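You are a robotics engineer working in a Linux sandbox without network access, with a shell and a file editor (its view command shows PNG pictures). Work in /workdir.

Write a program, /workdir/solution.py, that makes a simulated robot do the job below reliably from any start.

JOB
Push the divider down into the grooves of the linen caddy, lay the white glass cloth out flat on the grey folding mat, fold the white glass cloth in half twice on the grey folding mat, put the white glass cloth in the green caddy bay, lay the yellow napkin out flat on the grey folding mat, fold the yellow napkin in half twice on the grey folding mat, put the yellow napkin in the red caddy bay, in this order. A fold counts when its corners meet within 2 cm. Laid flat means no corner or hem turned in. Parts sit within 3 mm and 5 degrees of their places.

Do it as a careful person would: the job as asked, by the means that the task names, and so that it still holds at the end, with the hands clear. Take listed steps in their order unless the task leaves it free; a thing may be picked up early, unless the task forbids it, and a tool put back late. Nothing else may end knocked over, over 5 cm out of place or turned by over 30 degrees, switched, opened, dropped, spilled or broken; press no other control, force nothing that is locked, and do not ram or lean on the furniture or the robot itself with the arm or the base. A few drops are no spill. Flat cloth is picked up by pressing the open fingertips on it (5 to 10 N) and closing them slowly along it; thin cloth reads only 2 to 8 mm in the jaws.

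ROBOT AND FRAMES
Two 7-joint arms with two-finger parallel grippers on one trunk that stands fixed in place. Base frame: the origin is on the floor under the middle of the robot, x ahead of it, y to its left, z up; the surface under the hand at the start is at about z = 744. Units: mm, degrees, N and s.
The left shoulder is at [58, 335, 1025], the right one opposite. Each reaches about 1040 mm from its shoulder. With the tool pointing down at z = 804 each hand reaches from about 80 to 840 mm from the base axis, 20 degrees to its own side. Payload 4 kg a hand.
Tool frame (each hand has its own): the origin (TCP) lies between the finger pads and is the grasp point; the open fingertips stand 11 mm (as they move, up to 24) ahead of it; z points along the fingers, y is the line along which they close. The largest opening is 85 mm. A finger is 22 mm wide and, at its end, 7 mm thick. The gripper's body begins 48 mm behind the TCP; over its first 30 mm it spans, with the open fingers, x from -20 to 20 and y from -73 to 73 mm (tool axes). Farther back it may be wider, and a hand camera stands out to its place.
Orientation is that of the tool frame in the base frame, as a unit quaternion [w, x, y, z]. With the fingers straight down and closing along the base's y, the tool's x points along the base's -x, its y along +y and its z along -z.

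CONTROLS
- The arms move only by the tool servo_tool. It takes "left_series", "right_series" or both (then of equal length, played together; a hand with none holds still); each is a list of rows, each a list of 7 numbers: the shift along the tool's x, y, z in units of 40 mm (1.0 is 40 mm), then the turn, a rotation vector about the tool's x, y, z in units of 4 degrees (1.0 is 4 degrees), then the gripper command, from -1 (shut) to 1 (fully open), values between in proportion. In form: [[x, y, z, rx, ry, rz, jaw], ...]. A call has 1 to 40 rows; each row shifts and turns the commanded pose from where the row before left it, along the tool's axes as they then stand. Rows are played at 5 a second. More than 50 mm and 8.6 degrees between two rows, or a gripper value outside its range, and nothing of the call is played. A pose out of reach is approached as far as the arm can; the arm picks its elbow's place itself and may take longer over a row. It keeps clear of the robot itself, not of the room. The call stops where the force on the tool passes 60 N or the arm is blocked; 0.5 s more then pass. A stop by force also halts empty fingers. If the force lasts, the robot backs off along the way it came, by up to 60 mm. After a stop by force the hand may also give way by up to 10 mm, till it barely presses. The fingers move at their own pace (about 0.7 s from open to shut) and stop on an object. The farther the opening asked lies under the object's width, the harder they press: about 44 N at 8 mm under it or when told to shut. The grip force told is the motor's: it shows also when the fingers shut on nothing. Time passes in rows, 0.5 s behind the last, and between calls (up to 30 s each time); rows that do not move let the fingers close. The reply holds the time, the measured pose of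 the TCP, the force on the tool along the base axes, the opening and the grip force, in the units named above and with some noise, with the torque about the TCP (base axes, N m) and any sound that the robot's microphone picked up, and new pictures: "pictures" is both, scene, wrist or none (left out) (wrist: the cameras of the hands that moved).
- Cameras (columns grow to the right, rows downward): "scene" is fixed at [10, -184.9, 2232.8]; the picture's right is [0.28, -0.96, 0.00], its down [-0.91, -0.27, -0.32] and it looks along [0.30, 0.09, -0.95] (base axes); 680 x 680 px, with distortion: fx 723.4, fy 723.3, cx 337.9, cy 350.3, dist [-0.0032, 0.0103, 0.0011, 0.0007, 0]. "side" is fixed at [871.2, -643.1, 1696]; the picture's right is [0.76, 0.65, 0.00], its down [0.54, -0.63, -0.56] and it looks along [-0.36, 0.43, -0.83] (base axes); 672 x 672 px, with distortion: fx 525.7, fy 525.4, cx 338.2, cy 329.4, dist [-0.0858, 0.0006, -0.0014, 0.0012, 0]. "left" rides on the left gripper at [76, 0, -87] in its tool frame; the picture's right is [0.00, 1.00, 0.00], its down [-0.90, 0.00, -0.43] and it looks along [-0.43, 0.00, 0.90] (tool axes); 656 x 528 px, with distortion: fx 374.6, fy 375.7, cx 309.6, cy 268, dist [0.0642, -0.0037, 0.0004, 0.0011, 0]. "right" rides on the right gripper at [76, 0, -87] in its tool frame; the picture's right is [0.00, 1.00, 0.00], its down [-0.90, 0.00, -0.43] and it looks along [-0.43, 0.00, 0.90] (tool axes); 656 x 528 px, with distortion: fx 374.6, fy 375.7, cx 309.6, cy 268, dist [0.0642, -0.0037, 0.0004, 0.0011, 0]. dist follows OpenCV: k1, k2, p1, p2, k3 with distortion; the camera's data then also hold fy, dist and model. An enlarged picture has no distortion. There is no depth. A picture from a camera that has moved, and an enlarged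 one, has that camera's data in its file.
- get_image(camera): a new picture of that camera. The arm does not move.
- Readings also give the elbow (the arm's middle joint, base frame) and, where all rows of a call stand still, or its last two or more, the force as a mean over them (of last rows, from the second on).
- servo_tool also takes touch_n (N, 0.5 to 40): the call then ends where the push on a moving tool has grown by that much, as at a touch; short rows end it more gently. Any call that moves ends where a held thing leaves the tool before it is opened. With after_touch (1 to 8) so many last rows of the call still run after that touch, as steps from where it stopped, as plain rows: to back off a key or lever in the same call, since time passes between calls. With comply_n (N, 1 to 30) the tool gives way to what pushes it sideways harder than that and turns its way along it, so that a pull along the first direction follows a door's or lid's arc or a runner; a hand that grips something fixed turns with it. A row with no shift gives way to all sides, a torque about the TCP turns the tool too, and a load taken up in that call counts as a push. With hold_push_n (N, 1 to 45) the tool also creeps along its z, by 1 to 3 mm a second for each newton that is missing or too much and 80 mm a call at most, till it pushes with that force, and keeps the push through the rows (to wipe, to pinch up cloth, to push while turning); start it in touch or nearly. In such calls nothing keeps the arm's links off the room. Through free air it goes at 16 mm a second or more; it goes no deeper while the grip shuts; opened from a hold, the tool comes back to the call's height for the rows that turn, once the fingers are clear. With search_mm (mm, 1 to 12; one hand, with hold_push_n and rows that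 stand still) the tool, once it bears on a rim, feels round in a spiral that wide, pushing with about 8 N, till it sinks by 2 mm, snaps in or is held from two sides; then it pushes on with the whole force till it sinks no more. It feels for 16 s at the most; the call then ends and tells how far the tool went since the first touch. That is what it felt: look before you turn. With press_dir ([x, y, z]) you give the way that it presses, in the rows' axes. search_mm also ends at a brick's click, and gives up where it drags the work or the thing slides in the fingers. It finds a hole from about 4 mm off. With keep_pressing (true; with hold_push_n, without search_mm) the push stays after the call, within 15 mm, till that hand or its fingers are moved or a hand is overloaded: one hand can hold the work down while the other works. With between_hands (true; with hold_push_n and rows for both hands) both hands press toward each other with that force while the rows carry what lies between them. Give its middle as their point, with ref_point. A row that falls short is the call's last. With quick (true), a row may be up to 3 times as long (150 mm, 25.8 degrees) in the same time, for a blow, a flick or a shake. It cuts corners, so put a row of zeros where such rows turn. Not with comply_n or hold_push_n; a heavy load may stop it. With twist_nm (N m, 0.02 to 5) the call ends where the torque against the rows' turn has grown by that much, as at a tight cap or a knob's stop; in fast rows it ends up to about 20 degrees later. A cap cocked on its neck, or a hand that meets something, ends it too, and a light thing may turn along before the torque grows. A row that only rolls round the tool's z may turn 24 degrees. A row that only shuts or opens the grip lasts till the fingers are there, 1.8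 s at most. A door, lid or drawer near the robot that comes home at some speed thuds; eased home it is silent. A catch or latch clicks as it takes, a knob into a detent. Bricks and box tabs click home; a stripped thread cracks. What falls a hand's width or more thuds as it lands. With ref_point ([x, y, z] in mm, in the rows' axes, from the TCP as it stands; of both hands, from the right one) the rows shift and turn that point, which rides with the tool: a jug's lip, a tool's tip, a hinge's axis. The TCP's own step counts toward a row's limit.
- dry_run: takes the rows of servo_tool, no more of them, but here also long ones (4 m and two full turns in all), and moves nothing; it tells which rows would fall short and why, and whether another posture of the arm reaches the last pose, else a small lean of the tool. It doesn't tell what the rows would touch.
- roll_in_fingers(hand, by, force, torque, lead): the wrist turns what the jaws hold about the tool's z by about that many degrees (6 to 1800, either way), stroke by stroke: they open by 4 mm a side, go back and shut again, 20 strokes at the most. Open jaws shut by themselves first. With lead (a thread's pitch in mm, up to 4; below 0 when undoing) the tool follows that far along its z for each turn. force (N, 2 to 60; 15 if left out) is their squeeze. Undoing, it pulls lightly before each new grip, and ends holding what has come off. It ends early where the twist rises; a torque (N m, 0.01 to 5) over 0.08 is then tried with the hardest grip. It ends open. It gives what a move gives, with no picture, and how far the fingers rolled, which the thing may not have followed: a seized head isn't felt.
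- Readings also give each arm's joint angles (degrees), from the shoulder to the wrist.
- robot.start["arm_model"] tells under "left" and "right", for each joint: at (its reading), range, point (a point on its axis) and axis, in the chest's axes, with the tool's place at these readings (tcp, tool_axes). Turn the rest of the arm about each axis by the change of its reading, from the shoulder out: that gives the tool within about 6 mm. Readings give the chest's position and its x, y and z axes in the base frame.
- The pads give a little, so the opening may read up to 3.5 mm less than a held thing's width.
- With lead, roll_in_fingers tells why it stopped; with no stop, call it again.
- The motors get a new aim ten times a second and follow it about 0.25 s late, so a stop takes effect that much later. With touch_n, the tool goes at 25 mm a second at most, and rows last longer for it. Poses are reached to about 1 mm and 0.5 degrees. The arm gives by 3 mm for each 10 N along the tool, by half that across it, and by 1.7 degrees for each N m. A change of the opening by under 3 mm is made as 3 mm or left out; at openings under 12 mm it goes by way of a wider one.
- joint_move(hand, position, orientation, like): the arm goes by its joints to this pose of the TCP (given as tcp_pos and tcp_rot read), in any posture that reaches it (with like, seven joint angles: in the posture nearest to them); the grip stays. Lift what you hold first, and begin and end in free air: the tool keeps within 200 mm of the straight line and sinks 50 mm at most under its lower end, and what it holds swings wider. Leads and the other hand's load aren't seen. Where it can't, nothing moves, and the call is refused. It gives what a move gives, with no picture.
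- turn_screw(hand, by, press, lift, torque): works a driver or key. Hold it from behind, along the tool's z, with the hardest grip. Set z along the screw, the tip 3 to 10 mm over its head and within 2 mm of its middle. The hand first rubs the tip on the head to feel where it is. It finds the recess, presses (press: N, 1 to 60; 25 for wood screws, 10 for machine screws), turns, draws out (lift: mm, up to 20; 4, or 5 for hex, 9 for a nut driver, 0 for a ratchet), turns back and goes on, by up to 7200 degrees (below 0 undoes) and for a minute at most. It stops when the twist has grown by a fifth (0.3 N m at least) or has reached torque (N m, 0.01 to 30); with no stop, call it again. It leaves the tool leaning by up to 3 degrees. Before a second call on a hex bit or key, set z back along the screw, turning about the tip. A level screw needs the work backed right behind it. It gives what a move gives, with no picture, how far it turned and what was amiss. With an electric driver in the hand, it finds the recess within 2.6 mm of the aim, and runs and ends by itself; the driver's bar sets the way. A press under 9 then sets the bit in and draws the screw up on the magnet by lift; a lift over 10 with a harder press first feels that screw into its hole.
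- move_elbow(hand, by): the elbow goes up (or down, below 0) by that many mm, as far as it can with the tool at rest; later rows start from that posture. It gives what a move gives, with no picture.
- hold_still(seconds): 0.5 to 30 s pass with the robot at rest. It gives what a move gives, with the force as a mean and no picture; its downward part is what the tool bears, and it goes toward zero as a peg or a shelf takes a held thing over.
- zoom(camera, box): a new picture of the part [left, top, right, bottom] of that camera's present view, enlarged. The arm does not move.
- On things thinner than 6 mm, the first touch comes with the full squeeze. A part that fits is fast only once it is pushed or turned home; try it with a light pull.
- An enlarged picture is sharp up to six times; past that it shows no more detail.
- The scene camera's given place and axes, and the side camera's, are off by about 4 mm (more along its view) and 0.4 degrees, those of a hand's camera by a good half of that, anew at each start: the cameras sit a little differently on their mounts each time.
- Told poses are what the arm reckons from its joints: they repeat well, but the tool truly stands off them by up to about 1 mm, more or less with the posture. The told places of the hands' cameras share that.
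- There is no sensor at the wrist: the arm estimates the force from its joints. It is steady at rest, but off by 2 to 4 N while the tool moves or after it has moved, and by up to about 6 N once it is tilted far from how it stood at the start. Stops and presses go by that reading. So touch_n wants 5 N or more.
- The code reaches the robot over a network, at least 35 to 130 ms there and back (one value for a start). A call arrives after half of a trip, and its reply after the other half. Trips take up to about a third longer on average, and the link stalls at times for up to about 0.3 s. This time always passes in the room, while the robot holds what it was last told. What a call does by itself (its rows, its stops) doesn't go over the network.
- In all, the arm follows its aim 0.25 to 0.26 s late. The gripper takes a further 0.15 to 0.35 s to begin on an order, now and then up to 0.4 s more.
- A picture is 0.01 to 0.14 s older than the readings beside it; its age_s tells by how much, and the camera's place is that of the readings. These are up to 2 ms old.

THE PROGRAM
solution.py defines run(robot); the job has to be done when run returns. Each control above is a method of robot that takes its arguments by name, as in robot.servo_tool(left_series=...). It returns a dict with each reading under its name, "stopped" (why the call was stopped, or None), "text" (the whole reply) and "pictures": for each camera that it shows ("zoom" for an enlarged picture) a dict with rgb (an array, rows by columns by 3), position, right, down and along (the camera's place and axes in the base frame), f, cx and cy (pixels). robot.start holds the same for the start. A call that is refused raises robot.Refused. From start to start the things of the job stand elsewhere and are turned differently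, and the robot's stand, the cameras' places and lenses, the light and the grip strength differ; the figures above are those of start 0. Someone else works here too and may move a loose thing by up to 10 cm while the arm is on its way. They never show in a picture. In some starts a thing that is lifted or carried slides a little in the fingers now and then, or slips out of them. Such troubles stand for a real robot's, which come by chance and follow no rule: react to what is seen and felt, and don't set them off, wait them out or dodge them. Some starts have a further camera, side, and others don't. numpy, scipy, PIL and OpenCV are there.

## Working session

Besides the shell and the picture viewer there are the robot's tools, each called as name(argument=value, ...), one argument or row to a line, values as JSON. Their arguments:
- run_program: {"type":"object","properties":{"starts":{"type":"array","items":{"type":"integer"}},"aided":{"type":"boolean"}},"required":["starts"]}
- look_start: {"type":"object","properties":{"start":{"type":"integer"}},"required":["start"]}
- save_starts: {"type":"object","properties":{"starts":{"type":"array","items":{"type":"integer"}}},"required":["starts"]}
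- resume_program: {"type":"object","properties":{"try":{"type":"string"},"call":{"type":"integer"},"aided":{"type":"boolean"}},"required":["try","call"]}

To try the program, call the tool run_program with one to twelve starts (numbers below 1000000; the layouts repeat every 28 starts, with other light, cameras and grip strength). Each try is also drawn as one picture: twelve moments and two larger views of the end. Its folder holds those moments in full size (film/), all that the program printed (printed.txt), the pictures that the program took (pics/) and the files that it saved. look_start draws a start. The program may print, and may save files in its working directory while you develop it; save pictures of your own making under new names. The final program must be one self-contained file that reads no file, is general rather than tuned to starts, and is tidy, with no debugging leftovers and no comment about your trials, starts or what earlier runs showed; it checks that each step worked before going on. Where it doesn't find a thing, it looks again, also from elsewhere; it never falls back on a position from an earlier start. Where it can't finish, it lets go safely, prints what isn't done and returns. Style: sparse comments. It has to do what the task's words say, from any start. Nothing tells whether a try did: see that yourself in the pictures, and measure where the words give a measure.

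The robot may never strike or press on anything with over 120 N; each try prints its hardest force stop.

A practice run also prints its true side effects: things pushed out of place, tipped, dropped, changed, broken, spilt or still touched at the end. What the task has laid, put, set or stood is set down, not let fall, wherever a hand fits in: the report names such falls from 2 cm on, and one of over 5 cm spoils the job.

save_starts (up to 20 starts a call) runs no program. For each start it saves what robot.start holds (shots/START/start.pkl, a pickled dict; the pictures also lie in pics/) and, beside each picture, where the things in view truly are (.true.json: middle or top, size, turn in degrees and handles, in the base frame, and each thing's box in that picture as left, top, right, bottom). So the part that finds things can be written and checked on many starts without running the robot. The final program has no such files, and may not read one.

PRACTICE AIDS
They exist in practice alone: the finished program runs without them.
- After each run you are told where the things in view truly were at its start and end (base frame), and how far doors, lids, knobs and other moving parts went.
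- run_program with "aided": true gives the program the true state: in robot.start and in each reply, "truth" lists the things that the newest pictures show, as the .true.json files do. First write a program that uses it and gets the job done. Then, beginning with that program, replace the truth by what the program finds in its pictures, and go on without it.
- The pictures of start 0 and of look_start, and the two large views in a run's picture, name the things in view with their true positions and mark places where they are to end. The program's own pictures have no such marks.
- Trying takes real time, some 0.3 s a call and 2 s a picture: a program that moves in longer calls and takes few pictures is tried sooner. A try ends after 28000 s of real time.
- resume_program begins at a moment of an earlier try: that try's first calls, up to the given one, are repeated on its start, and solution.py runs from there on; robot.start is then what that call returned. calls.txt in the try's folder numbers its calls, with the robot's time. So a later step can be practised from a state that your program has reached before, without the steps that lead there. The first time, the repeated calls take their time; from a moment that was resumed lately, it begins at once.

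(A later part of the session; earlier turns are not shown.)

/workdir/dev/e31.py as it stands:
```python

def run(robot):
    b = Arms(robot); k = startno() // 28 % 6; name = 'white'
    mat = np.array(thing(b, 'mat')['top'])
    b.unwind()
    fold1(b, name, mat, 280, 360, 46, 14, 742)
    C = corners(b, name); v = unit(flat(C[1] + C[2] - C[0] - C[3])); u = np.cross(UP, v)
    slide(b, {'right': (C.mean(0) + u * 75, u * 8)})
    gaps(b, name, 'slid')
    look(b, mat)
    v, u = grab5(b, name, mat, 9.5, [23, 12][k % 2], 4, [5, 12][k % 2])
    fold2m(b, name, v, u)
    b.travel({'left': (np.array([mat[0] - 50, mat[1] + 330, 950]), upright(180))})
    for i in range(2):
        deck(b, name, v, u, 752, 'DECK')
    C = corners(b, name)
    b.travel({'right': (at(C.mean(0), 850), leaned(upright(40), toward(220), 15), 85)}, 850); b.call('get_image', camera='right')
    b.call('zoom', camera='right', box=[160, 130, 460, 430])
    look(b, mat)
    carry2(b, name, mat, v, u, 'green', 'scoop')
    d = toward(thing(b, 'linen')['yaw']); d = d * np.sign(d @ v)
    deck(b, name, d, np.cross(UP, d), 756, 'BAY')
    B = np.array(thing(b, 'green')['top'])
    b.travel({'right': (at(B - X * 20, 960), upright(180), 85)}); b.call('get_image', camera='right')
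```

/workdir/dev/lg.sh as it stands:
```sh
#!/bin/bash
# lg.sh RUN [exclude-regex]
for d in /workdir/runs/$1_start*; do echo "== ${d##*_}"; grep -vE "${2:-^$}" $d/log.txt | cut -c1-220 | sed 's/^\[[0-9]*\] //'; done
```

```bash
cd /workdir; cat src/sight.py
```

```text
class View:
    """One wrist picture with its camera model and its colours relative to the mat's grey."""

    def __init__(self, picture, mount, grey):
        axes = np.array([picture["right"], picture["down"], picture["along"]], float)
        self.picture = picture
        self.eye = np.array(picture["position"], float) + mount[:3] @ axes
        self.axes = Rotation.from_rotvec(mount[3:], degrees=True).as_matrix() @ axes
        self.f = np.array([picture["f"], picture.get("fy", picture["f"])], float)
        self.centre = np.array([picture["cx"], picture["cy"]], float)
        self.dist = np.array(picture.get("dist", [0] * 5), float)
        self.grey = grey
        self.rgb = cv2.GaussianBlur(np.asarray(picture["rgb"], np.float32), (0, 0), 0.7) + 2

    def slopes(self, points):
        q = (np.asarray(points, float) - self.eye) @ self.axes.T
        return np.clip(q[..., :2] / np.maximum(q[..., 2:], 1e-3), -1.5, 1.5)

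    def pixels(self, points):
        x, y = np.moveaxis(self.slopes(points), -1, 0)
        k1, k2, p1, p2, k3 = self.dist
        r = x * x + y * y
        gain = 1 + r * (k1 + r * (k2 + r * k3))
        u = x * gain + 2 * p1 * x * y + p2 * (r + 2 * x * x)
        v = y * gain + 2 * p2 * x * y + p1 * (r + 2 * y * y)
        return np.stack([u, v], -1) * self.f + self.centre

    def shows(self, points):
        x, y = np.moveaxis(self.slopes(points), -1, 0)
        p = self.pixels(points)
        size = np.array(self.rgb.shape[1::-1])
        fingers = (y > 0.11) & (abs(x) > 0.28) | (y > 0.58)
        return np.all((p > 1) & (p < size - 2), -1) & ~fingers

    def colours(self, points):
        return self.sample(self.pixels(points))

    def sample(self, pixels):
        u, v = np.moveaxis(pixels.astype(np.float32), -1, 0)
        return cv2.remap(self.rgb, u, v, cv2.INTER_LINEAR, borderMode=cv2.BORDER_REPLICATE) / self.grey


class Patch:
    """What one or more views show at an array of points, sorted into materials."""

    def __init__(self, views, points):
        self.points = points
        self.rgb = np.ones(points.shape)
        self.seen = np.zeros(points.shape[:2], bool)
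        for view in views:
            fresh = view.shows(points) & ~self.seen
            self.rgb[fresh] = view.colours(points)[fresh]
            self.seen |= fresh
        self.logs = np.log(self.rgb)
        r, g, b = np.moveaxis(self.logs, -1, 0)
        red, blue, self.warmth = r - g, b - g, r - b
        self.pallor = self.warmth + 0.12 * g
        kinds = {
            "mat": (self.pallor < 0.15) & (g > -1.2),
            "white": (self.pallor >= 0.15) & (self.warmth < 0.37) & (red > -0.15) & (g > -0.3),
            "yellow": (blue < -0.72) & (red > 0) & (red < 0.45) & (g > -0.5),
            "green": red < -0.25,
            "red": (red > 0.8) & (blue > -0.45),
            "wood": (self.warmth > 0.37) & (blue > -0.7) & (red > 0) & (red < 0.5),
            "any": True,
        }
        self.mask = {kind: mask & self.seen for kind, mask in kinds.items()}

    def share(self, kind, size):
        """Mean over a box: 1 where the material shows, -1 where another does, 0 where nothing is seen."""
        step = norm(self.points[1, 0] - self.points[0, 0])
        return ndimage.uniform_filter(2.0 * self.mask[kind] - self.seen, np.round(np.divide(size, step)), mode="constant")

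    def blob(self, kind, among=True):
        mask = ndimage.binary_opening(self.mask[kind] & among, np.ones((3, 3)))
        labels, count = ndimage.label(mask)
        if not count:
            return mask
        return ndimage.binary_fill_holes(labels == 1 + np.argmax(np.bincount(labels.ravel())[1:]))


def grid(middle, half, z, step, way=X):
    """Points on a level; rows advance along way, columns to its left."""
    s, t = (np.arange(-h, h + step / 2, step) for h in half)
    return at(middle, z) + s[:, None, None] * way + t[None, :, None] * left_of(way)


def best_pose(views, around, half, z, step, angles, score):
    """The score, place and direction at which score(patch) peaks."""
    found = []
    for angle in angles:
        patch = Patch(views, grid(around, (half, half), z, step, toward(angle)))
        scores = score(patch)
        best = np.unravel_index(np.argmax(scores), scores.shape)
        found.append((scores[best], patch.points[best], toward(angle)))
    return max(found, key=lambda entry: entry[0])


def edge_points(view, middle, out, half, inner, outer, weights, reach=9.0):
    """Points where material inner gives way to outer, near a line that faces out."""
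    step = 0.25
    along = np.arange(-half, half + 1, 2.0)
    across = np.arange(-reach - 4, reach + 4, step)
    patch = Patch([view], middle + along[:, None, None] * left_of(out) + across[None, :, None] * out)
    slope = ndimage.gaussian_filter(patch.rgb @ weights, (1.5, 3), order=(0, 1))
    found = []
    for i in range(2, len(along) - 2, 3):
        j = 16 + int(np.argmax(slope[i, 16:-16]))
        if patch.mask[inner][i, j - 12] and (patch.mask[outer] & ~patch.mask[inner])[i, j + 12]:
            found.append(patch.points[i, j])
    return np.array(found).reshape(-1, 3)


def robust(residuals, start):
    return optimize.least_squares(residuals, start, loss="soft_l1", f_scale=0.4).x


class Eyes:
    def __init__(self, arms):
        self.arms = arms
        self.mount = {h: np.zeros(6) for h in HANDS}
        self.grey = {h: np.ones(3) for h in HANDS}

    def view(self, h, picture=None):
        return View(picture or self.arms.now["pictures"][h], self.mount[h], self.grey[h])

    def vantage(self, h, point, height, yaw=180.0, opening=OPEN):
        """A pose whose camera looks straight down on the point, or as near as the arm gets."""
        frame = leaned(upright(yaw), toward(yaw), 25)
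        return self.arms.drawn_in(h, at(point, MAT_TOP + height) - frame @ CAMERA, frame), frame, opening

    def look(self, h, *how):
        self.arms.travel({h: self.vantage(h, *how)}, pictures="wrist")
        return self.view(h)

    def overview(self, h, point, height):
        """Looks with the point in the middle of the part of the picture that the fingers leave clear."""
        for back in range(0, 400, 10):
            frame = leaned(upright(180), -X, 10 + math.degrees(math.atan2(back, height)))
            place = at(point - X * back, MAT_TOP + height) - frame @ CAMERA
            if self.arms.spare_reach(h, place, frame) > 10:
                break
        self.arms.travel({h: (place, frame, OPEN)}, pictures="wrist")
        return self.view(h)

    def survey(self, middle=(560.0, 0.0)):
        self.arms.travel({h: self.vantage(h, at(middle, 0) + SIDE[h] * 330 * Y, 600) for h in HANDS},
                         pictures="wrist")
        return [self.view(h) for h in HANDS]

    def balance(self):
        """Takes the bluest part of the table's middle, the mat, as each camera's grey."""
        for h in HANDS:
            self.grey[h] = np.ones(3)
            patch = Patch([self.view(h)], grid((580, -80), (190, 280), MAT_TOP, 4))
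            warmth = ndimage.uniform_filter(patch.warmth, 5)[patch.seen]
            self.grey[h] = np.median(patch.rgb[patch.seen][warmth < np.percentile(warmth, 20)], 0)
        return [self.view(h) for h in HANDS]

    def find_mat(self, views):
        patch = Patch(views[::-1], grid((560, -60), (380, 560), MAT_TOP, 4))
        score = ndimage.uniform_filter(patch.mask["mat"] * 1.0 - patch.mask["wood"], MAT_SIZE // 4, mode="constant")
        best = np.unravel_index(np.argmax(score), score.shape)
        return patch.points[best] if score[best] > 0.5 else None

    def table_edge(self, views, mat):
        patch = Patch(views[::-1], grid(mat - X * 240 - Y * 60, (64, 120), TABLE, 2))
        wood = (patch.mask["wood"] & (patch.logs[..., 1] > -0.3)).sum(1) > patch.seen.sum(1) / 2
        return patch.points[len(wood) - 3 - np.argmin(wood[-4::-1]), 0, 0]

    def calibrate(self, h, mat, pictures):
        """Fits a camera's mount to the mat's edges; several pictures give the mat's place too."""
        sides = [(sign * axis, MAT_SIZE[i] / 2, MAT_SIZE[1 - i] / 2) for i, axis in enumerate((X, Y)) for sign in (1, -1)]
        marks = []
        for picture in pictures:
            view = self.view(h, picture)
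            for out, distance, half in sides:
                points = edge_points(view, mat + out * distance, out, half - 12, "mat", "wood", (1, 0, -1), 14)
                if len(points) > 20:
                    marks.append((picture, np.c_[view.slopes(points), np.ones(len(points))], out, distance))
        if len(marks) < 2 * len(pictures):
            return None

        def residuals(p):
            parts = [p[3:6] / 4, p[6:] / (0.4, 0.4, 0.02), (p[:3] - start[:3]) * (20 if len(pictures) == 1 else 0)]
            for picture, slopes, out, distance in marks:
                view = View(picture, p[3:], None)
                rays = slopes @ view.axes
                points = view.eye + rays * (MAT_TOP - view.eye[2]) / rays[:, 2:]
                parts.append(((points - at(p, 0)) @ turned(UP, p[2]) @ out - distance) * (2 / len(rays)) ** 0.5)
            return np.concatenate(parts)

        start = np.r_[mat[:2], np.zeros(7)]
        fit = robust(residuals, start)
        self.mount[h] = fit[3:]
        return at(fit, MAT_TOP)


class Outline:
    """The largest piece of one cloth's colour, as points on a level."""

    def __init__(self, patch, kind, among=True):
        blob = patch.blob(kind, among)
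        self.points = patch.points[blob]
        self.cell = norm(patch.points[1, 0] - patch.points[0, 0]) ** 2
        self.area = len(self.points) * self.cell
        self.whole = blob.any() and ndimage.binary_erosion(patch.seen, iterations=2)[blob].mean() > 0.999

    def middle(self):
        return self.points.mean(0)

    def axis(self, near):
        """The direction of the sides that run most nearly along near."""
        angle = cv2.minAreaRect(self.points[:, :2].astype(np.float32))[2]
        return max((toward(angle + 90 * k) for k in range(4)), key=lambda way: way @ near)

    def corners(self, way):
        """Near left, near right, far right and far left, looking along way."""
        diagonals = [s * way + t * left_of(way) for s, t in ((-1, 1), (-1, -1), (1, -1), (1, 1))]
        return np.array([self.points[np.argsort(self.points @ d)[-3:]].mean(0) + d for d in diagonals])

    def corner_angle(self, corner):
        return 360 * self.cell * np.sum(np.linalg.norm(self.points - corner, axis=1) < 20) / (math.pi * 20 ** 2)

    def edge(self, point, way, half):
        """Where a band through the point leaves the cloth."""
        offsets = self.points - point
        return point + way * np.percentile(offsets[abs(offsets @ left_of(way)) < half] @ way, 99.7)


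class Caddy:
    """Its middle, the line of its grooves and the way from its middle to the green bay."""

    def __init__(self, middle, to_green):
        self.middle = at(middle, CADDY_FLOOR)
        self.to_green = unit(flat(to_green))
        self.line = outward(left_of(self.to_green))

    def bay(self, colour):
        return self.middle + self.to_green * BAY_OFFSET * (1 if colour == "green" else -1)

    def off_walls(self, points):
        offsets = abs((points - self.middle) @ np.c_[self.to_green, self.line]) - CADDY_HALF + 4
        return abs(offsets.max(-1))

    @classmethod
    def spot(cls, views, around, filled=False):
        def score(patch):
            patch.mask["green"] |= patch.mask["white"] & filled
            green, red = (patch.share(colour, (174, 2 * FLOOR_HALF)) for colour in ("green", "red"))
            return np.roll(green, -20, 0) + np.roll(red, 20, 0)

        share, middle, to_green = best_pose(views, around, 380, CADDY_FLOOR, BAY_OFFSET / 20, range(0, 360, 4), score)
        return cls(middle, to_green) if share > 0.7 else None

    def refined(self, view):
        """Fits the pose to the borders of the two coloured floors."""
        fit = self
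        for reach in (12.0, 3.0):
            marks = []
            for colour, sign, weights in (("green", 1, (1, -1, 0)), ("red", -1, (-0.3, 1, 0))):
                inward = -sign * fit.to_green
                sides = [(fit.middle - inward * FLOOR_GAP, inward, 90, -FLOOR_GAP)]
                sides += [(fit.bay(colour) + s * fit.line * FLOOR_HALF, s * fit.line, 65, FLOOR_HALF) for s in (1, -1)]
                for middle, out, half, distance in sides:
                    marks.append((edge_points(view, middle, out, half, colour, "any", weights, reach), out, distance))
            if min(len(marks[i][0]) + len(marks[i + 3][0]) for i in range(3)) < 8:
                return None
            x, y, turn = robust(lambda p: np.concatenate(
                [(points - at(p, 0)) @ turned(UP, p[2]) @ out - distance for points, out, distance in marks]),
                np.r_[fit.middle[:2], 0])
            fit = Caddy((x, y), turned(UP, turn) @ fit.to_green)
        return fit


def board_poses(p):
    """Feet and axes (along, across, up) for rows of x, y, lowest z, yaw, pitch and roll."""
    axes = Rotation.from_euler("ZYX", p[:, 3:], degrees=True).as_matrix()
    corners = DIVIDER_OUTLINE @ axes.transpose(0, 2, 1)
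    feet = p[:, :3] - axes[:, :, 2] * (DIVIDER_HEIGHT / 2, DIVIDER_HEIGHT / 2, 0)
    feet[:, 2] += 4 * abs(axes[:, 2, 1]) - corners[..., 2].min(1)
    return feet, axes


def board_fit(view, feet, axes, gap):
    """For each pose, how well the divider's outline runs between dark brown and something else."""
    corners = feet[:, None] + DIVIDER_OUTLINE @ axes.transpose(0, 2, 1)
    start = view.pixels(corners)
    sides = np.roll(start, -1, 1) - start
    out = sides[..., ::-1] * (1, -1)
    out *= np.sign((out * start).sum((1, 2), keepdims=True)) / (np.linalg.norm(out, axis=-1, keepdims=True) + 1e-6)
    thickness = abs(((view.pixels(corners + 4 * axes[:, None, :, 1]) - start) * out).sum(-1, keepdims=True))
    side, t = np.divmod(np.cumsum(np.repeat(1 / RIM_SAMPLES, RIM_SAMPLES)) - 0.03, 1)
    side = side.astype(int)
    rim = (start + out * thickness)[:, side] + sides[:, side] * t[:, None]
    outer = np.log(view.sample(rim + out[:, side] * gap))
    inner = np.log(view.sample(rim - out[:, side] * np.minimum(gap, thickness[:, side] + 2)))
    r, g, b = np.moveaxis(inner, -1, 0)
    brown = np.minimum.reduce([r - g - 0.08, 0.85 - r + g, g - b - 0.02, 0.4 - g]).clip(0, 0.1) * 10
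    return (brown * np.tanh(1.5 * np.linalg.norm(outer - inner, axis=-1))).mean(1)


def locate_divider(views, caddy, around, reach, standing, seed=0):
    """Score, foot and axes of the divider, however it stands or lies."""
    def misfit(p, gap):
        feet, axes = board_poses(p.T)
        in_wall = np.all([caddy.off_walls(feet + axes[:, :, 0] * along) < 14 for along in (-45, 45)], 0)
        return 0.5 * in_wall - np.mean([board_fit(view, feet, axes, gap) for view in views], 0)

    def search(bounds, gap, size, rounds):
        return optimize.differential_evolution(misfit, bounds, (gap,), "rand1bin", rounds, size, tol=0, polish=False,
                                               recombination=0.9, mutation=(0.2, 0.6), seed=seed, vectorized=True,
                                               updating="deferred")

    def polish(p):
        slack = np.array([7, 7, 3, 4, 8, 10]) * (1, 1, p[4] != 0, 1, p[4] != 0, p[5] != 0)
        return search(np.c_[p - slack, p + slack], 1.5, 25, 80)

    place = [(c - reach, c + reach) for c in around[:2]]
    kinds = [[(745, 745), (0, 180), (0, 0), (0, 0)]]
    if not standing:
        kinds += [[(739, 749), (0, 180), (-22, 22), (0, 0)]]
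        kinds += [[(739, 749), (yaw, yaw + 180), (-22, 22), (60, 120)] for yaw in (0, 180)]
    fit = min((polish(search(place + kind, 4, 70, 150).x) for kind in kinds), key=lambda fit: fit.fun)
    feet, axes = board_poses(fit.x[None])
    return -fit.fun, feet[0], axes[0]
```

```bash
cd /workdir; for r in 045 046; do dev/lg.sh $r | grep -E "==|spots|SPREAD|pinch|slide" | awk '/==/{print; next} /spots/{print; n=0; next} /pinch/{p=$0; next} /SPREAD/{if(n==0){print p; print}; n++}' | cut -c1-170; done
```

```text
== start12
== start14
== start16
white spots gapL [5, 9] gapR [4, 14] len 354 359 [[-38, -194, 1], [-119, 156, 1]] 762.0 0.53 t 128 [[118, 3], [-15, 4]]
  pinch [(3.0, 7.8, 746), (2.7, 4.3, 746)]
white see a [5, -5, 0, 0] b [17, -13, -5, 1] SPREAD 31 at [-69, -14, 2] 770.0 0.27 t 170
yellow spots gapL [7, 2] gapR [-2, 10] len 294 302 [[-43, -167, 1], [-114, 127, 1]] 759.0 0.54 t 314 [[130, 5], [-10, 6]]
  pinch [(2.7, 5.3, 746), (1.5, 30.9, 745)]
yellow see a [6, -5, 1, -1] b [-6, 0, 11, -5] SPREAD 18 at [-64, -13, 2] 769.0 0.27 t 357
== start19
white spots gapL [4, 10] gapR [5, 16] len 353 359 [[-43, -187, 1], [-131, 161, 1]] 761.0 0.53 t 125 [[116, 4], [-15, 4]]
  pinch [(2.7, 12.1, 746), (2.0, 31.7, 746)]
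white see a [10, -15, 2, 3] b [-4, 18, -3, -10] SPREAD 34 at [-95, 28, 2] 785.0 0.28 t 162
yellow spots gapL [5, 1] gapR [2, 11] len 293 302 [[-56, -161, 1], [-131, 132, 1]] 758.0 0.53 t 304 [[129, 5], [-9, 6]]
  pinch [(4.4, 4.7, 746), (2.0, 9.6, 746)]
yellow see a [4, -6, 0, 2] b [7, -1, -7, 1] SPREAD 16 at [-104, 32, 2] 769.0 0.27 t 344
== start3
white spots gapL [6, 8] gapR [7, 15] len 353 360 [[-64, -170, 1], [-145, 181, 1]] 762.0 0.53 t 138 [[116, 5], [-17, 5]]
  pinch [(8.2, 21.0, 746), (2.0, 36.0, 746)]
white see a [2, -6, 0, 4] b [19, -6, -13, -1] SPREAD 32 at [-130, 77, 2] 769.0 0.29 t 174
yellow spots gapL [8, 2] gapR [-1, 10] len 294 302 [[-81, -143, 2], [-147, 152, 1]] 759.0 0.53 t 320 [[128, 7], [-12, 8]]
  pinch [(1.3, 35.6, 746), (2.0, 5.9, 745)]
yellow see a [3, -4, 3, -2] b [27, -32, -13, 18] SPREAD 60 at [-140, 80, 2] 773.0 0.29 t 360
== start8
white spots gapL [9, 7] gapR [3, 14] len 352 359 [[-52, -182, 1], [-134, 167, 1]] 762.0 0.53 t 150 [[117, 2], [-16, 3]]
  pinch [(8.4, 20.6, 747), (4.3, 2.5, 746)]
white see a [4, -11, 3, 4] b [4, 0, -3, -1] SPREAD 16 at [-123, 101, 2] 775.0 0.27 t 195
yellow spots gapL [6, 1] gapR [-1, 8] len 296 303 [[-64, -156, 1], [-141, 137, 1]] 759.0 0.53 t 343 [[129, 3], [-11, 4]]
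  pinch [(7.3, 17.2, 748), (1.9, 21.0, 745)]
yellow see a [3, -5, 2, 0] b [-1, 3, 5, -7] SPREAD 12 at [-113, 68, 2] 766.0 0.27 t 381
== start12
white spots gapL [-4, 6] gapR [3, 16] len 348 357 [[-48, -182, 1], [-114, 169, 1]] 762.0 0.54 t 194 [[116, 2], [-19, 2]]
  pinch [(4.0, 9.3, 746), (2.4, 9.9, 746)]
white see a [2, -15, 5, 8] b [-6, -6, 10, 1] SPREAD 25 at [-98, 88, 2] 781.0 0.28 t 245
yellow spots gapL [5, 1] gapR [3, 13] len 291 303 [[-55, -162, 1], [-129, 132, 1]] 758.0 0.53 t 428 [[128, 4], [-10, 4]]
  pinch [(2.0, 5.2, 746), (2.0, 6.3, 745)]
yellow see a [2, -3, -1, 2] b [7, -2, -7, 3] SPREAD 14 at [-111, 68, 1] 764.0 0.27 t 476
== start14
white spots gapL [2, 5] gapR [4, 12] len 350 358 [[-69, -173, 1], [-152, 175, 1]] 760.0 0.53 t 187 [[119, 3], [-14, 3]]
  pinch [(2.3, 4.7, 746), (2.1, 32.8, 746)]
white see a [0, -4, 1, 3] b [6, 0, -3, -2] SPREAD 9 at [-135, 110, 3] 767.0 0.27 t 232
yellow spots gapL [6, 2] gapR [-1, 10] len 293 302 [[-70, -149, 1], [-150, 142, 1]] 759.0 0.53 t 376 [[128, 5], [-12, 4]]
  pinch [(3.1, 5.4, 746), (2.3, 4.4, 745)]
yellow see a [2, -1, 1, -2] b [1, -15, -4, 18] SPREAD 33 at [-143, 74, 1] 774.0 0.28 t 421
== start16
white spots gapL [5, 8] gapR [4, 14] len 353 358 [[-33, -195, 1], [-119, 153, 1]] 761.0 0.53 t 136 [[118, 3], [-14, 4]]
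  pinch [(2.3, 4.5, 746), (2.3, 11.4, 746)]
white see a [8, -9, -1, 2] b [7, -1, -5, -1] SPREAD 19 at [-92, 44, 2] 767.0 0.27 t 181
yellow spots gapL [7, 0] gapR [0, 9] len 293 302 [[-53, -165, 1], [-119, 130, 1]] 760.0 0.53 t 368 [[129, 4], [-11, 6]]
  pinch [(4.6, 8.3, 746), (1.9, 9.7, 745)]
yellow see a [13, -18, 0, 5] b [5, -10, -7, 12] SPREAD 34 at [-87, 48, 1] 780.0 0.28 t 413
== start18
white spots gapL [-4, 5] gapR [2, 18] len 347 360 [[-52, -183, 1], [-121, 170, 1]] 763.0 0.54 t 141 [[117, 1], [-20, 1]]
  pinch [(3.5, 10.6, 747), (2.5, 7.8, 745)]
white see a [9, -34, 12, 13] b [3, -23, 7, 13] SPREAD 59 at [-79, 38, 2] 770.0 0.27 t 187
yellow spots gapL [5, -1] gapR [-3, 11] len 291 303 [[-58, -160, 2], [-130, 134, 1]] 759.0 0.53 t 372 [[129, 4], [-12, 5]]
  pinch [(2.0, 12.9, 746), (1.5, 42.0, 745)]
yellow see a [3, -1, -2, 1] b [-17, -2, 13, 6] SPREAD 31 at [-97, 49, 2] 785.0 0.26 t 417
== start3
white spots gapL [-5, 6] gapR [3, 17] len 349 360 [[-68, -167, 1], [-137, 186, 1]] 762.0 0.54 t 153 [[117, 4], [-19, 4]]
  pinch [(2.0, 35.9, 747), (2.3, 14.2, 746)]
white see a [-1, -21, 11, 12] b [-4, -3, 12, -6] SPREAD 36 at [-112, 106, 5] 786.0 0.26 t 201
yellow spots gapL [11, 6] gapR [0, 8] len 296 298 [[-77, -139, 1], [-133, 154, 1]] 759.0 0.52 t 439 [[126, 7], [-14, 8]]
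  pinch [(7.6, 19.0, 746), (1.7, 35.9, 745)]
yellow see a [5, -3, -2, -1] b [9, -15, 1, 5] SPREAD 25 at [-116, 85, 2] 771.0 0.26 t 484
== start6
white spots gapL [-1, 7] gapR [4, 16] len 347 357 [[-43, -180, 1], [-116, 169, 1]] 762.0 0.54 t 286 [[116, 2], [-19, 3]]
  pinch [(4.8, 16.6, 746), (2.9, 6.2, 746)]
white see a [16, -20, 3, 0] b [-20, 11, 9, 0] SPREAD 47 at [-81, 108, 2] 776.0 0.27 t 332
yellow spots gapL [4, 2] gapR [0, 11] len 292 302 [[-59, -161, 1], [-131, 132, 2]] 759.0 0.54 t 495 [[128, 5], [-12, 6]]
  pinch [(5.3, 4.1, 746), (1.7, 26.3, 745)]
yellow see a [1, -2, 2, -1] b [0, 3, 5, -9] SPREAD 15 at [-116, 66, 3] 769.0 0.27 t 540
```

```bash
cd /workdir; cat dev/e20.py | head -80; grep -n "def " dev/b31.py dev/e31.py dev/b29.py | head -60
```

```text
def edge_seen(b, E, u, v):
    ts = np.arange(-14, 26, .5); G = E + u * ts[:, None, None] + v * np.arange(-12, 12, .5)[None, :, None]
    g = mask_points(View(b.now['pictures']['right']), G)[1].mean(1); e = ts[np.argmax(np.diff(g))]
    return e

def report2(b, name, tag, out, u):
    C = corners(b, name); G = (C - C.mean(0)) @ np.array([-out, -u]).T
    log(tag, 'a', I(G[:, 0]), 'b', I(G[:, 1]), 'spread', round(max(norm(p - q) for p in C for q in C)), I(C[:, 2]), thing(b, name)['top_z'], thing(b, name)['lies_open'])

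def fold2(b, name, mat, W, over, soff, shift, mode, w=46, F=8, sinset=16):
    C = corners(b, name); v = unit(flat(C[1] + C[2] - C[0] - C[3])); u = np.cross(UP, v)
    Q = outline(b, mat, 746); c = at(C.mean(0), 746)
    t = (Q[abs((Q - c) @ v) < 25] - c) @ u; lo, hi = np.percentile(t, 0.3), t.max()
    shift = (C[2] + C[3] - C[0] - C[1]) @ v / 4
    eo = ((C[2] + C[3]) / 2 - c) @ v - shift
    E = c + u * lo + v * eo
    fr = upright(heading(-u) + 180); fl = leaned(upright(heading(u) + 180), u, 4 if sinset < 30 else 8)
    b.travel({'right': (E + UP * 18 - ahead(w) * fr[:, 2], fr, w)}, 830); b.call('get_image', camera='right')
    e = edge_seen(b, E, u, v); log('  edge corr', e, 'width', round(hi - lo)); E = E + u * e
    S = c + u * (hi + e - sinset) + v * soff
    p = E + u * (over - 11)
    pinch_any(b, {'left': (S + UP * 2, S + UP * 2, fl, w), 'right': (p, p, fr, w)}, F)
    P = {h: at(b.tip(h), 745) for h in HANDS}; R = {h: b.frame(h) for h in HANDS}
    def go(points, **kw):
        def pose(h, s, z, lean=0):
            f = leaned(R[h], v, lean if h == 'right' else 0); return (P[h] + v * s + UP * z - TIP * f[:, 2], f, SHUT)
        r = b.follow({h: [pose(h, *q) for q in points] for h in HANDS}, **kw)
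        if r['stopped']: log('STOP', r['stopped'])
    hang = W / 2 - w / 2; lean = 45 if mode == 'lean' else 0
    go([(0, 25), (0, hang + 40), (-170, hang + 40)], step=20); log('  hang', I(corners(b, name)[:, 2]), grips(b))
    go([(-110, hang - 20), (10, 28, lean), (40, 10, lean)], step=15); report2(b, name, '  down', v, u)
    b.grip(HANDS, 26)
    if mode == 'sweep': b.shift(HANDS, v * 22, step=6); report2(b, name, '  swept', v, u)
    b.move({h: (b.place(h) + u * SIDE[h] * 25 + UP * 10,) for h in HANDS}, step=10); b.shift(HANDS, UP * 50)
    report2(b, name, 'FOLD2 sinset %d soff %d shift %.1f' % (sinset, soff, shift), v, u)
    return v, u

def carry(b, name, mat, out, u, inside, roll, bay, lean, H=62):
    B = np.array(thing(b, bay)['top']); d = toward(thing(b, 'linen')['yaw']); d = d * np.sign(d @ out)
    Q = outline(b, mat, 755); c = Q.mean(0)
    front = Q[(Q - c) @ out > 45]; t = (front - c) @ u
    mid = c + u * (t.min() + t.max()) / 2
    edge = mid + out * ((Q[abs((Q - mid) @ u) < 11] - mid) @ out).max()
    f0 = closing_along(out)
    b.move({'right': (at(edge, 900), f0), 'left': aim(b, 'left', at(edge, 780) + out * 100, toward(100), 400, 45)})
    w = inside + 8; f = leaned(f0, out, roll)
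    pinch_any(b, {'right': (at(edge, 747) - out * (inside - w / 2) + UP * w / 2 * math.sin(math.radians(roll)), at(edge, 747) - out * inside, f, w)}, 8)
    report2(b, name, '  gripped', out, u)
    t0 = flat(b.tip('right')); t1 = flat(B) - d * 150; L = norm(t1 - t0)
    def over(p, way, z, a): g = leaned(closing_along(way), way, a); return {'right': (at(p, z) - TIP * g[:, 2], g, SHUT)}
    seq = []
    for s in np.linspace(0, 1, 11)[1:]:
        p = (2*s**3-3*s*s+1) * t0 + (s**3-2*s*s+s) * L * out + (3*s*s-2*s**3) * t1 + (s**3-s*s) * L * d
        dp = (6*s*s-6*s) * t0 + (3*s*s-4*s+1) * L * out + (6*s-6*s*s) * t1 + (3*s*s-2*s) * L * d
        way = unit(unit(dp) + out * (1 - s) + d * s)
        seq.append(over(p, way, 755 + (H - 10) * s, lean * min(1, 3 * s)))
    play(b, seq, step=15); u1 = np.cross(UP, d); report2(b, name, '  drag', d, u1); b.call('get_image', camera='left')
    r = play(b, [over(B - d * 30, d, 745 + H, lean), over(B + d * 55, d, 790, 0), over(B + d * 70, d, 762, 0)], step=15)
    report2(b, name, '  in', d, u1); log('   ', grips(b)[1], r['stopped'])
    b.move({'right': (b.place('right') + d * 4 + UP * 2, None, 26)}, step=3)
    b.shift(['right'], UP * 60)
    report2(b, name, 'END %s %d %d lean %d' % (bay, inside, roll, lean), d, u1)
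    b.move({'right': (at(B - X * 60, 960), upright(180), 85)}, pictures='wrist')


def gaps(b, name, tag):
    C = corners(b, name); v = unit(flat(C[1] + C[2] - C[0] - C[3])); u = np.cross(UP, v); M = np.array([u, v]).T
    log(tag, 'L', I((C[3] - C[0]) @ M), 'R', I((C[2] - C[1]) @ M), I(C[2]), I(C[3]), thing(b, name)['top_z'])

def slide(b, moves, F=8):
    b.travel({h: (at(p, 775 + TIP), closing_along(d), SHUT) for h, (p, d) in moves.items()}, 810)
    b.move({h: (at(p, 750 + TIP),) for h, (p, d) in moves.items()})
    b.follow({h: [b.pose(h)] * 4 for h in moves}, hold_push_n=F)
    b.move({h: (b.place(h) + d,) for h, (p, d) in moves.items()}, step=4, hold_push_n=F); b.shift(moves, UP * 30)

def run(robot):
    b = Arms(robot); k = startno() // 28 % 6
    mat = np.array(thing(b, 'mat')['top'])
    b.unwind()
dev/b31.py:2:def unpinch(b, h, w=46):
dev/b31.py:7:def grab5(b, name, mat, over, sinset, soff, limit, w=46, F=8):
dev/b31.py:23:def closeup(b, p, way, dist=150, down=42, zoom=True):
dev/b31.py:27:def deck(b, name, v, u, z, tag, F=5):
dev/e31.py:2:def run(robot):
dev/b29.py:2:def held_pair(b, u0):
dev/b29.py:5:    def poses(m, u, opening=SHUT):
dev/b29.py:10:def fold1x(b, name, mat, L, off, w=46, z=742):
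dev/b29.py:25:def drape2(b, name, end, u0, u1, sign, half=180):
dev/b29.py:27:    def go(points, **kw):
```

```bash
cd /workdir; cat dev/b31.py dev/e31.py dev/b29.py; grep -n "def fold2m" -A22 dev/b2*.py | head -60; dev/lg.sh 037 'deck|close' | cut -c1-170 | head -90
```

```text
def unpinch(b, h, w=46):
    b.follow({h: [b.pose(h)] * 3}, hold_push_n=8)
    b.follow({h: [b.pose(h, None, None, x) for x in (14, 22, 30, 38, w, w + 6, w + 6)]}, hold_push_n=8)
    b.shift([h], UP * 25)

def grab5(b, name, mat, over, sinset, soff, limit, w=46, F=8):
    C = corners(b, name); v = unit(flat(C[1] + C[2] - C[0] - C[3])); u = np.cross(UP, v)
    Q = outline(b, mat, 746); c = at(C.mean(0), 746); eo = ((C[2] + C[3]) / 2 - c) @ v - 1
    t = (Q[abs((Q - c) @ v) < 25] - c) @ u; lo, hi = np.percentile(t, 0.3), t.max()
    E = c + u * lo + v * eo
    f0 = upright(heading(-u) + 180); fl = leaned(upright(heading(u) + 180), u, 4)
    b.travel({'right': (E + UP * 18 - ahead(w) * f0[:, 2], f0, w)}, 830); b.call('get_image', camera='right')
    e = edge_seen(b, E, u, v) / 2; E = E + u * e
    S = c + u * (hi + e - sinset) + v * soff + UP * 2
    p = E + u * (over - 11)
    pinch_any(b, {'left': (S, S, fl, w), 'right': (p, p, f0, w)}, F)
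    for d in (-4, 4):
        if b.width('left') < limit: break
        unpinch(b, 'left'); pinch_any(b, {'left': (S + v * d, S + v * d, fl, w)}, F)
    return v, u

def closeup(b, p, way, dist=150, down=42, zoom=True):
    goal = aim(b, 'right', p, way, dist, down)
    b.travel({'right': goal}, 850); r = b.call('get_image', camera='right')

def deck(b, name, v, u, z, tag, F=5):
    C = corners(b, name); D = flat(C[1] - C[0]); spread = max(norm(p - q) for p in C for q in C)
    if spread < 13: return
    half = flat(C[1] + C[2] - C[0] - C[3]) / 2
    side = 100 if half @ u > 6 else 30
    d = D * .9
    p = C[0] + v * 28 + u * side
    b.travel({'right': (at(p, z + 25 + TIP), upright(heading(u) + 180), SHUT)}, 830)
    b.move({'right': (at(p, z + TIP),)})
    b.follow({'right': [b.pose('right')] * 5}, hold_push_n=F)
    b.move({'right': (b.place('right') + d + unit(d) * 1.5,)}, step=3, hold_push_n=F); b.shift(['right'], UP * 30)
    M = (corners(b, name) - C) @ np.array([-v, -u]).T
    log('  slide at', side, 'by', I(d @ np.array([-v, -u]).T), 'moved', I(M[[0, 3, 2, 1]]))
    report2(b, name, tag, v, u)

def run(robot):
    b = Arms(robot); k = startno() // 28 % 6; name = 'white'
    mat = np.array(thing(b, 'mat')['top'])
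    b.unwind()
    fold1(b, name, mat, 280, 360, 46, 14, 742)
    C = corners(b, name); v = unit(flat(C[1] + C[2] - C[0] - C[3])); u = np.cross(UP, v)
    slide(b, {'right': (C.mean(0) + u * 75, u * 8)})
    gaps(b, name, 'slid')
    look(b, mat)
    v, u = grab5(b, name, mat, 9.5, [23, 12][k % 2], 4, [5, 12][k % 2])
    fold2m(b, name, v, u)
    b.travel({'left': (np.array([mat[0] - 50, mat[1] + 330, 950]), upright(180))})
    for i in range(2):
        deck(b, name, v, u, 752, 'DECK')
    C = corners(b, name)
    b.travel({'right': (at(C.mean(0), 850), leaned(upright(40), toward(220), 15), 85)}, 850); b.call('get_image', camera='right')
    b.call('zoom', camera='right', box=[160, 130, 460, 430])
    look(b, mat)
    carry2(b, name, mat, v, u, 'green', 'scoop')
    d = toward(thing(b, 'linen')['yaw']); d = d * np.sign(d @ v)
    deck(b, name, d, np.cross(UP, d), 756, 'BAY')
    B = np.array(thing(b, 'green')['top'])
    b.travel({'right': (at(B - X * 20, 960), upright(180), 85)}); b.call('get_image', camera='right')

def held_pair(b, u0):
    """Returns f(middle, heading of the line, opening) -> poses, keeping the hands' present relation."""
    T = {h: flat(b.tip(h)) for h in HANDS}; c = (T['left'] + T['right']) / 2; R = {h: b.frame(h) for h in HANDS}
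    def poses(m, u, opening=SHUT):
        Z = turned(UP, u - u0)
        return {h: (m + Z @ (T[h] - c) - TIP * (Z @ R[h])[:, 2], Z @ R[h], opening) for h in HANDS}
    return c, poses

def fold1x(b, name, mat, L, off, w=46, z=742):
    C = corners(b, name); u = unit(flat(C[3] - C[2]))
    P = dict(left=C[3] + unit(flat(C[0] - C[3])) * (L / 2 - 3) - u * 19, right=C[2] + unit(flat(C[1] - C[2])) * L / 2 + u * 19)
    u = unit(flat(P['left'] - P['right'])); f = upright(heading(u) + 180)
    pinch_any(b, {h: (at(P[h], z), at(P[h], z), f, w) for h in HANDS}, 8)
    c, poses = held_pair(b, heading(u)); hang = L / 2 - w / 2; length = L / 2 + 10; v = -Y
    land = mat + Y * (215 + off) - X * 20
    play(b, [poses(at(c, 745 + hang + 25), heading(u))], step=20)
    r = play(b, [poses(at(land - v * 35, 745 + hang + 30), 0)], step=20, turn=4)
    log('  hang', grips(b), r['stopped'], [I(b.tip(h) - mat) for h in HANDS])
    play(b, [poses(at(land + v * 25, 745 + hang - 20), 0), poses(at(land + v * (length - 45), 773), 0), poses(at(land + v * (length - 15), 755), 0)], step=15)
    b.move({h: (b.place(h) + v * 15, None, 32) for h in HANDS}, step=5)
    b.shift(HANDS, v * 30, step=10); b.shift(HANDS, UP * 50)
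    gaps(b, name, 'FOLD1'); log('  ', I(corners(b, name) - mat))

def drape2(b, name, end, u0, u1, sign, half=180):
    c, poses = held_pair(b, u0); v = toward(u1 + sign * 90); k = half - 180
    def go(points, **kw):
        r = play(b, [poses(at(end + v * (s - 250 - k), 745 + z), u1) for s, z in points], **kw)
        if r['stopped']: log('STOP', r['stopped'])
    play(b, [poses(at(c, 745 + 197 + k), u0)], step=18)
    go([(-25, 197 + k)], step=18, turn=4)
    C = corners(b, name); m = (b.tip('left') + b.tip('right')) / 2; u = unit(flat(b.tip('left') - b.tip('right')))
    log('  hang s', I((C - m) @ v), 'b', I((C - m) @ -u), 'z', I(C[:, 2] - 745), grips(b))
    go([(0, 165 + k), (45, 158 + k), (225 + k, 28), (250 + k, 10)], step=14)
    b.grip(HANDS, 26); b.move({h: (b.place(h) + u * SIDE[h] * 28 + UP * 10,) for h in HANDS}, step=10); b.shift(HANDS, UP * 50)
    return v, u
dev/b27.py:23:def fold2m(b, name, v, u, half=180):
dev/b27.py-24-    P = {h: at(b.tip(h), 745) for h in HANDS}; R = {h: b.frame(h) for h in HANDS}; c = (P['left'] + P['right']) / 2
dev/b27.py-25-    k = half - 180
dev/b27.py-26-    def go(d, points, tag=None, **kw):
dev/b27.py-27-        o = 200 + k
dev/b27.py-28-        r = b.follow({h: [(P[h] + d * (s - o) + UP * z - TIP * R[h][:, 2], R[h], SHUT) for s, z in points] for h in HANDS}, **kw)
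dev/b27.py-29-        if r['stopped']: log('STOP', r['stopped'])
dev/b27.py-30-        if tag:
dev/b27.py-31-            C = corners(b, name); log(tag, 's', I((C - c) @ d + o), 'b', I((C - c) @ -u), 'z', I(C[:, 2] - 745), grips(b))
dev/b27.py-32-    go(v, [(200 + k, 197 + k), (-25, 197 + k)], 'hang', step=18)
dev/b27.py-33-    go(v, [(0, 165 + k), (45, 158 + k), (225 + k, 28), (250 + k, 10)], step=14)
dev/b27.py-34-    b.grip(HANDS, 26); b.move({h: (b.place(h) + u * SIDE[h] * 28 + UP * 10,) for h in HANDS}, step=10); b.shift(HANDS, UP * 50)
dev/b27.py-35-    report2(b, name, 'FOLD2', v, u)
dev/b27.py-36-
dev/b27.py-37-def carry2(b, name, mat, out, u, bay, mode, H=62):
dev/b27.py-38-    B = np.array(thing(b, bay)['top']); d = toward(thing(b, 'linen')['yaw']); d = d * np.sign(d @ out)
dev/b27.py-39-    Q = outline(b, mat, 755); c = Q.mean(0)
dev/b27.py-40-    front = Q[(Q - c) @ out > 45]; t = (front - c) @ u
dev/b27.py-41-    mid = c + u * (t.min() + t.max()) / 2
dev/b27.py-42-    edge = mid + out * ((Q[abs((Q - mid) @ u) < 11] - mid) @ out).max()
dev/b27.py-43-    f0 = closing_along(out)
dev/b27.py-44-    if mode == 'pin':
dev/b27.py-45-        inside, roll = 20, 5; w = inside + 8; f = leaned(f0, out, roll)
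== start11
  pinch [(2.7, 10.0, 742), (2.7, 11.5, 741)] 758.0
 hang [[303, 54, 772], [383, -298, 772], [392, -306, 773], [317, 47, 774]] 910.0 0.11 t 40.1
    [(2.7, 10.1), (2.7, 11.5)] None
 down [[354, 69, 745], [440, -283, 746], [447, -290, 745], [364, 60, 745]] 771.0 0.5 t 44.1
    [(2.7, 10.7), (2.7, 11.6)] None [[477, 74, 755], [554, -240, 755]]
FOLD1 46 gaps [3, -14, 0] [7, -10, -2] sides [362, 12, 359, 14] 759.0 0.54
slid L [-1, 12] R [3, 14] [448, -290, 745] [365, 59, 745] 761.0
  err [[0, 0, 1], [0, 0, -1]]
  pinch [(2.4, 3.7, 746), (2.7, 3.7, 745)] 778.0
hang s [-56, -25, -28, -52] b [56, 52, 42, 55] z [29, 43, 25, 31] [(2.4, 3.8), (2.7, 3.5)]
FOLD2 a [6, -6, 1, 0] b [6, -1, -8, 3] spread 15 [747, 745, 747, 746] 776.0 0.28
  slide at 100 by [-11, -7] moved [[0, -3], [0, -3], [0, -7], [0, 0]]
DECK a [6, -7, 1, 0] b [6, 2, -12, 4] spread 19 [747, 745, 747, 746] 776.0 0.27
  slide at 100 by [-11, -4] moved [[0, -2], [0, -3], [-1, -4], [0, 0]]
DECK a [5, -6, 1, 0] b [7, 4, -14, 3] spread 21 [747, 745, 747, 746] 776.0 0.27
  err [[0, 0, 0]]
  pinch [(7.3, 15.7, 748)] 778.0
  gripped a [3, -5, 2, 1] b [7, 4, -14, 3] spread 21 [747, 745, 747, 746] 778.0 0.26
  drag a [4, -5, -1, 2] b [6, 6, -14, 2] spread 21 [748, 745, 747, 746] 819.0 0.21
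    (2.7, 26.5) None
END green scoop a [0, -6, 3, 3] b [12, -1, -13, 2] spread 26 [748, 748, 750, 749] 777.0 0.28
  slide at 100 by [-6, -12] moved [[1, -12], [1, -13], [0, -14], [1, -13]]
BAY a [1, -6, 2, 3] b [13, -1, -14, 2] spread 28 [748, 748, 750, 750] 775.0 0.28
== start123
  pinch [(2.8, 6.3, 742), (2.4, 13.3, 742)] 758.0
 hang [[288, 51, 770], [389, -296, 767], [398, -303, 768], [311, 46, 771]] 906.0 0.1 t 37.9
    [(2.8, 6.7), (2.4, 12.9)] None
 down [[353, 69, 745], [439, -282, 747], [445, -290, 745], [364, 59, 745]] 770.0 0.5 t 41.9
    [(2.8, 5.4), (2.4, 12.9)] None [[477, 74, 754], [554, -239, 754]]
FOLD1 46 gaps [10, -11, 0] [6, -7, -2] sides [362, 9, 357, 15] 759.0 0.54
slid L [5, 11] R [2, 12] [448, -288, 745] [369, 60, 745] 760.0
  err [[0, 0, 0], [0, 1, 0]]
  pinch [(3.6, 4.1, 747), (2.4, 6.5, 746)] 781.0
hang s [-50, -16, -19, -47] b [57, 36, 45, 49] z [29, 30, 24, 29] [(2.0, 26.2), (2.4, 5.9)]
FOLD2 a [3, -4, 2, -1] b [7, -5, 0, -2] spread 14 [749, 745, 747, 748] 774.0 0.26
  slide at 30 by [-6, -11] moved [[-4, -6], [-1, -6], [0, 0], [0, 0]]
DECK a [1, -3, 3, -1] b [3, -2, 3, -4] spread 8 [749, 745, 747, 748] 774.0 0.25
  err [[0, 0, -1]]
  pinch [(2.4, 27.0, 747)] 773.0
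  gripped a [-1, -2, 3, 0] b [7, -3, 2, -6] spread 13 [747, 745, 747, 748] 773.0 0.25
  drag a [0, -2, 3, -1] b [8, -3, 1, -6] spread 14 [746, 745, 747, 748] 818.0 0.22
    (2.0, 26.9) None
END green scoop a [-3, -5, 4, 3] b [12, -4, -2, -6] spread 19 [748, 748, 750, 751] 774.0 0.27
  slide at 30 by [-2, -14] moved [[0, -15], [0, -15], [0, -15], [-1, -15]]
BAY a [-3, -5, 4, 4] b [12, -4, -2, -6] spread 19 [748, 748, 750, 751] 770.0 0.28
== start151
  pinch [(3.2, 4.1, 742), (2.7, 9.9, 742)] 758.0
 hang [[289, 50, 770], [388, -297, 769], [398, -303, 770], [313, 43, 769]] 908.0 0.1 t 39.5
    [(2.7, 3.3), (2.7, 9.9)] None
 down [[353, 68, 745], [440, -282, 747], [447, -288, 745], [362, 56, 745]] 771.0 0.49 t 43.5
    [(2.7, 4.3), (2.7, 9.8)] None [[476, 75, 755], [555, -240, 755]]
FOLD1 46 gaps [8, -11, 0] [5, -5, -2] sides [362, 7, 356, 14] 760.0 0.54
slid L [4, 10] R [3, 9] [451, -289, 745] [365, 56, 745] 758.0
  err [[-1, 0, -1], [0, 1, 0]]
  pinch [(2.4, 5.6, 746), (3.2, 3.4, 746)] 773.0
hang s [-47, -28, -41, -46] b [53, 51, 51, 50] z [31, 34, 30, 31] [(2.4, 5.2), (2.7, 2.4)]
FOLD2 a [7, -8, 0, 1] b [6, -2, -4, -1] spread 17 [748, 745, 746, 747] 765.0 0.27
  slide at 30 by [-14, -7] moved [[-6, -4], [-4, -4], [-4, -3], [-1, 0]]
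DECK a [5, -5, 0, 1] b [5, 1, -4, -2] spread 11 [748, 745, 746, 747] 765.0 0.27
  err [[0, 0, 0]]
  pinch [(6.5, 11.5, 748)] 767.0
  gripped a [1, -4, 1, 2] b [8, 0, -5, -3] spread 13 [747, 745, 747, 748] 767.0 0.27
  drag a [5, -5, -1, 1] b [8, 1, -6, -4] spread 16 [745, 745, 746, 748] 819.0 0.23
    (3.6, 21.9) None
END green scoop a [1, -5, 1, 3] b [11, -2, -6, -3] spread 17 [748, 748, 750, 751] 769.0 0.28
  slide at 100 by [-6, -12] moved [[3, -14], [2, -14], [1, -13], [1, -13]]
BAY a [2, -6, 1, 3] b [11, -2, -6, -4] spread 17 [748, 748, 750, 751] 769.0 0.27
== start39
  pinch [(2.7, 10.3, 741), (4.2, 2.9, 742)] 758.0
 hang [[293, 54, 772], [395, -292, 766], [404, -299, 769], [319, 47, 773]] 907.0 0.09 t 38.9
    [(2.7, 10.0), (2.3, 23.0)] None
 down [[354, 69, 745], [440, -282, 746], [450, -290, 745], [364, 59, 745]] 771.0 0.49 t 43.0
    [(2.7, 9.4), (2.3, 22.6)] None [[477, 74, 756], [555, -240, 755]]
FOLD1 46 gaps [8, -11, 0] [9, -8, -1] sides [361, 12, 358, 14] 761.0 0.54
slid L [4, 11] R [5, 12] [451, -289, 745] [366, 59, 745] 759.0
  err [[0, 0, 0], [0, 1, -1]]
  pinch [(5.7, 3.8, 746), (4.9, 3.1, 746)] 775.0
hang s [-50, -32, -36, -48] b [58, 48, 43, 45] z [29, 35, 26, 31] [(1.9, 22.8), (1.9, 22.7)]
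FOLD2 a [7, -8, 1, 1] b [11, -3, -6, -1] spread 20 [747, 745, 746, 748] 766.0 0.27
  slide at 100 by [-13, -13] moved [[-1, -16], [-2, -12], [0, -1], [0, 0]]
DECK a [7, -7, 1, 0] b [2, 4, 0, -6] spread 15 [749, 745, 746, 748] 769.0 0.26
  slide at 30 by [-12, 2] moved [[-7, 4], [-5, 1], [-3, 1], [0, 0]]
DECK a [3, -3, 2, -1] b [4, 3, -1, -6] spread 11 [748, 745, 746, 748] 771.0 0.27
  err [[1, 1, 0]]
  pinch [(7.6, 9.5, 749)] 770.0
  gripped a [4, -4, 2, -2] b [5, 2, -1, -6] spread 12 [748, 745, 746, 748] 770.0 0.27
  drag a [7, -4, 0, -3] b [2, 4, -2, -5] spread 13 [748, 745, 746, 748] 812.0 0.23
    (2.3, 22.9) None
END green scoop a [4, -6, 0, 2] b [8, 0, -3, -5] spread 14 [748, 748, 750, 751] 773.0 0.27
```

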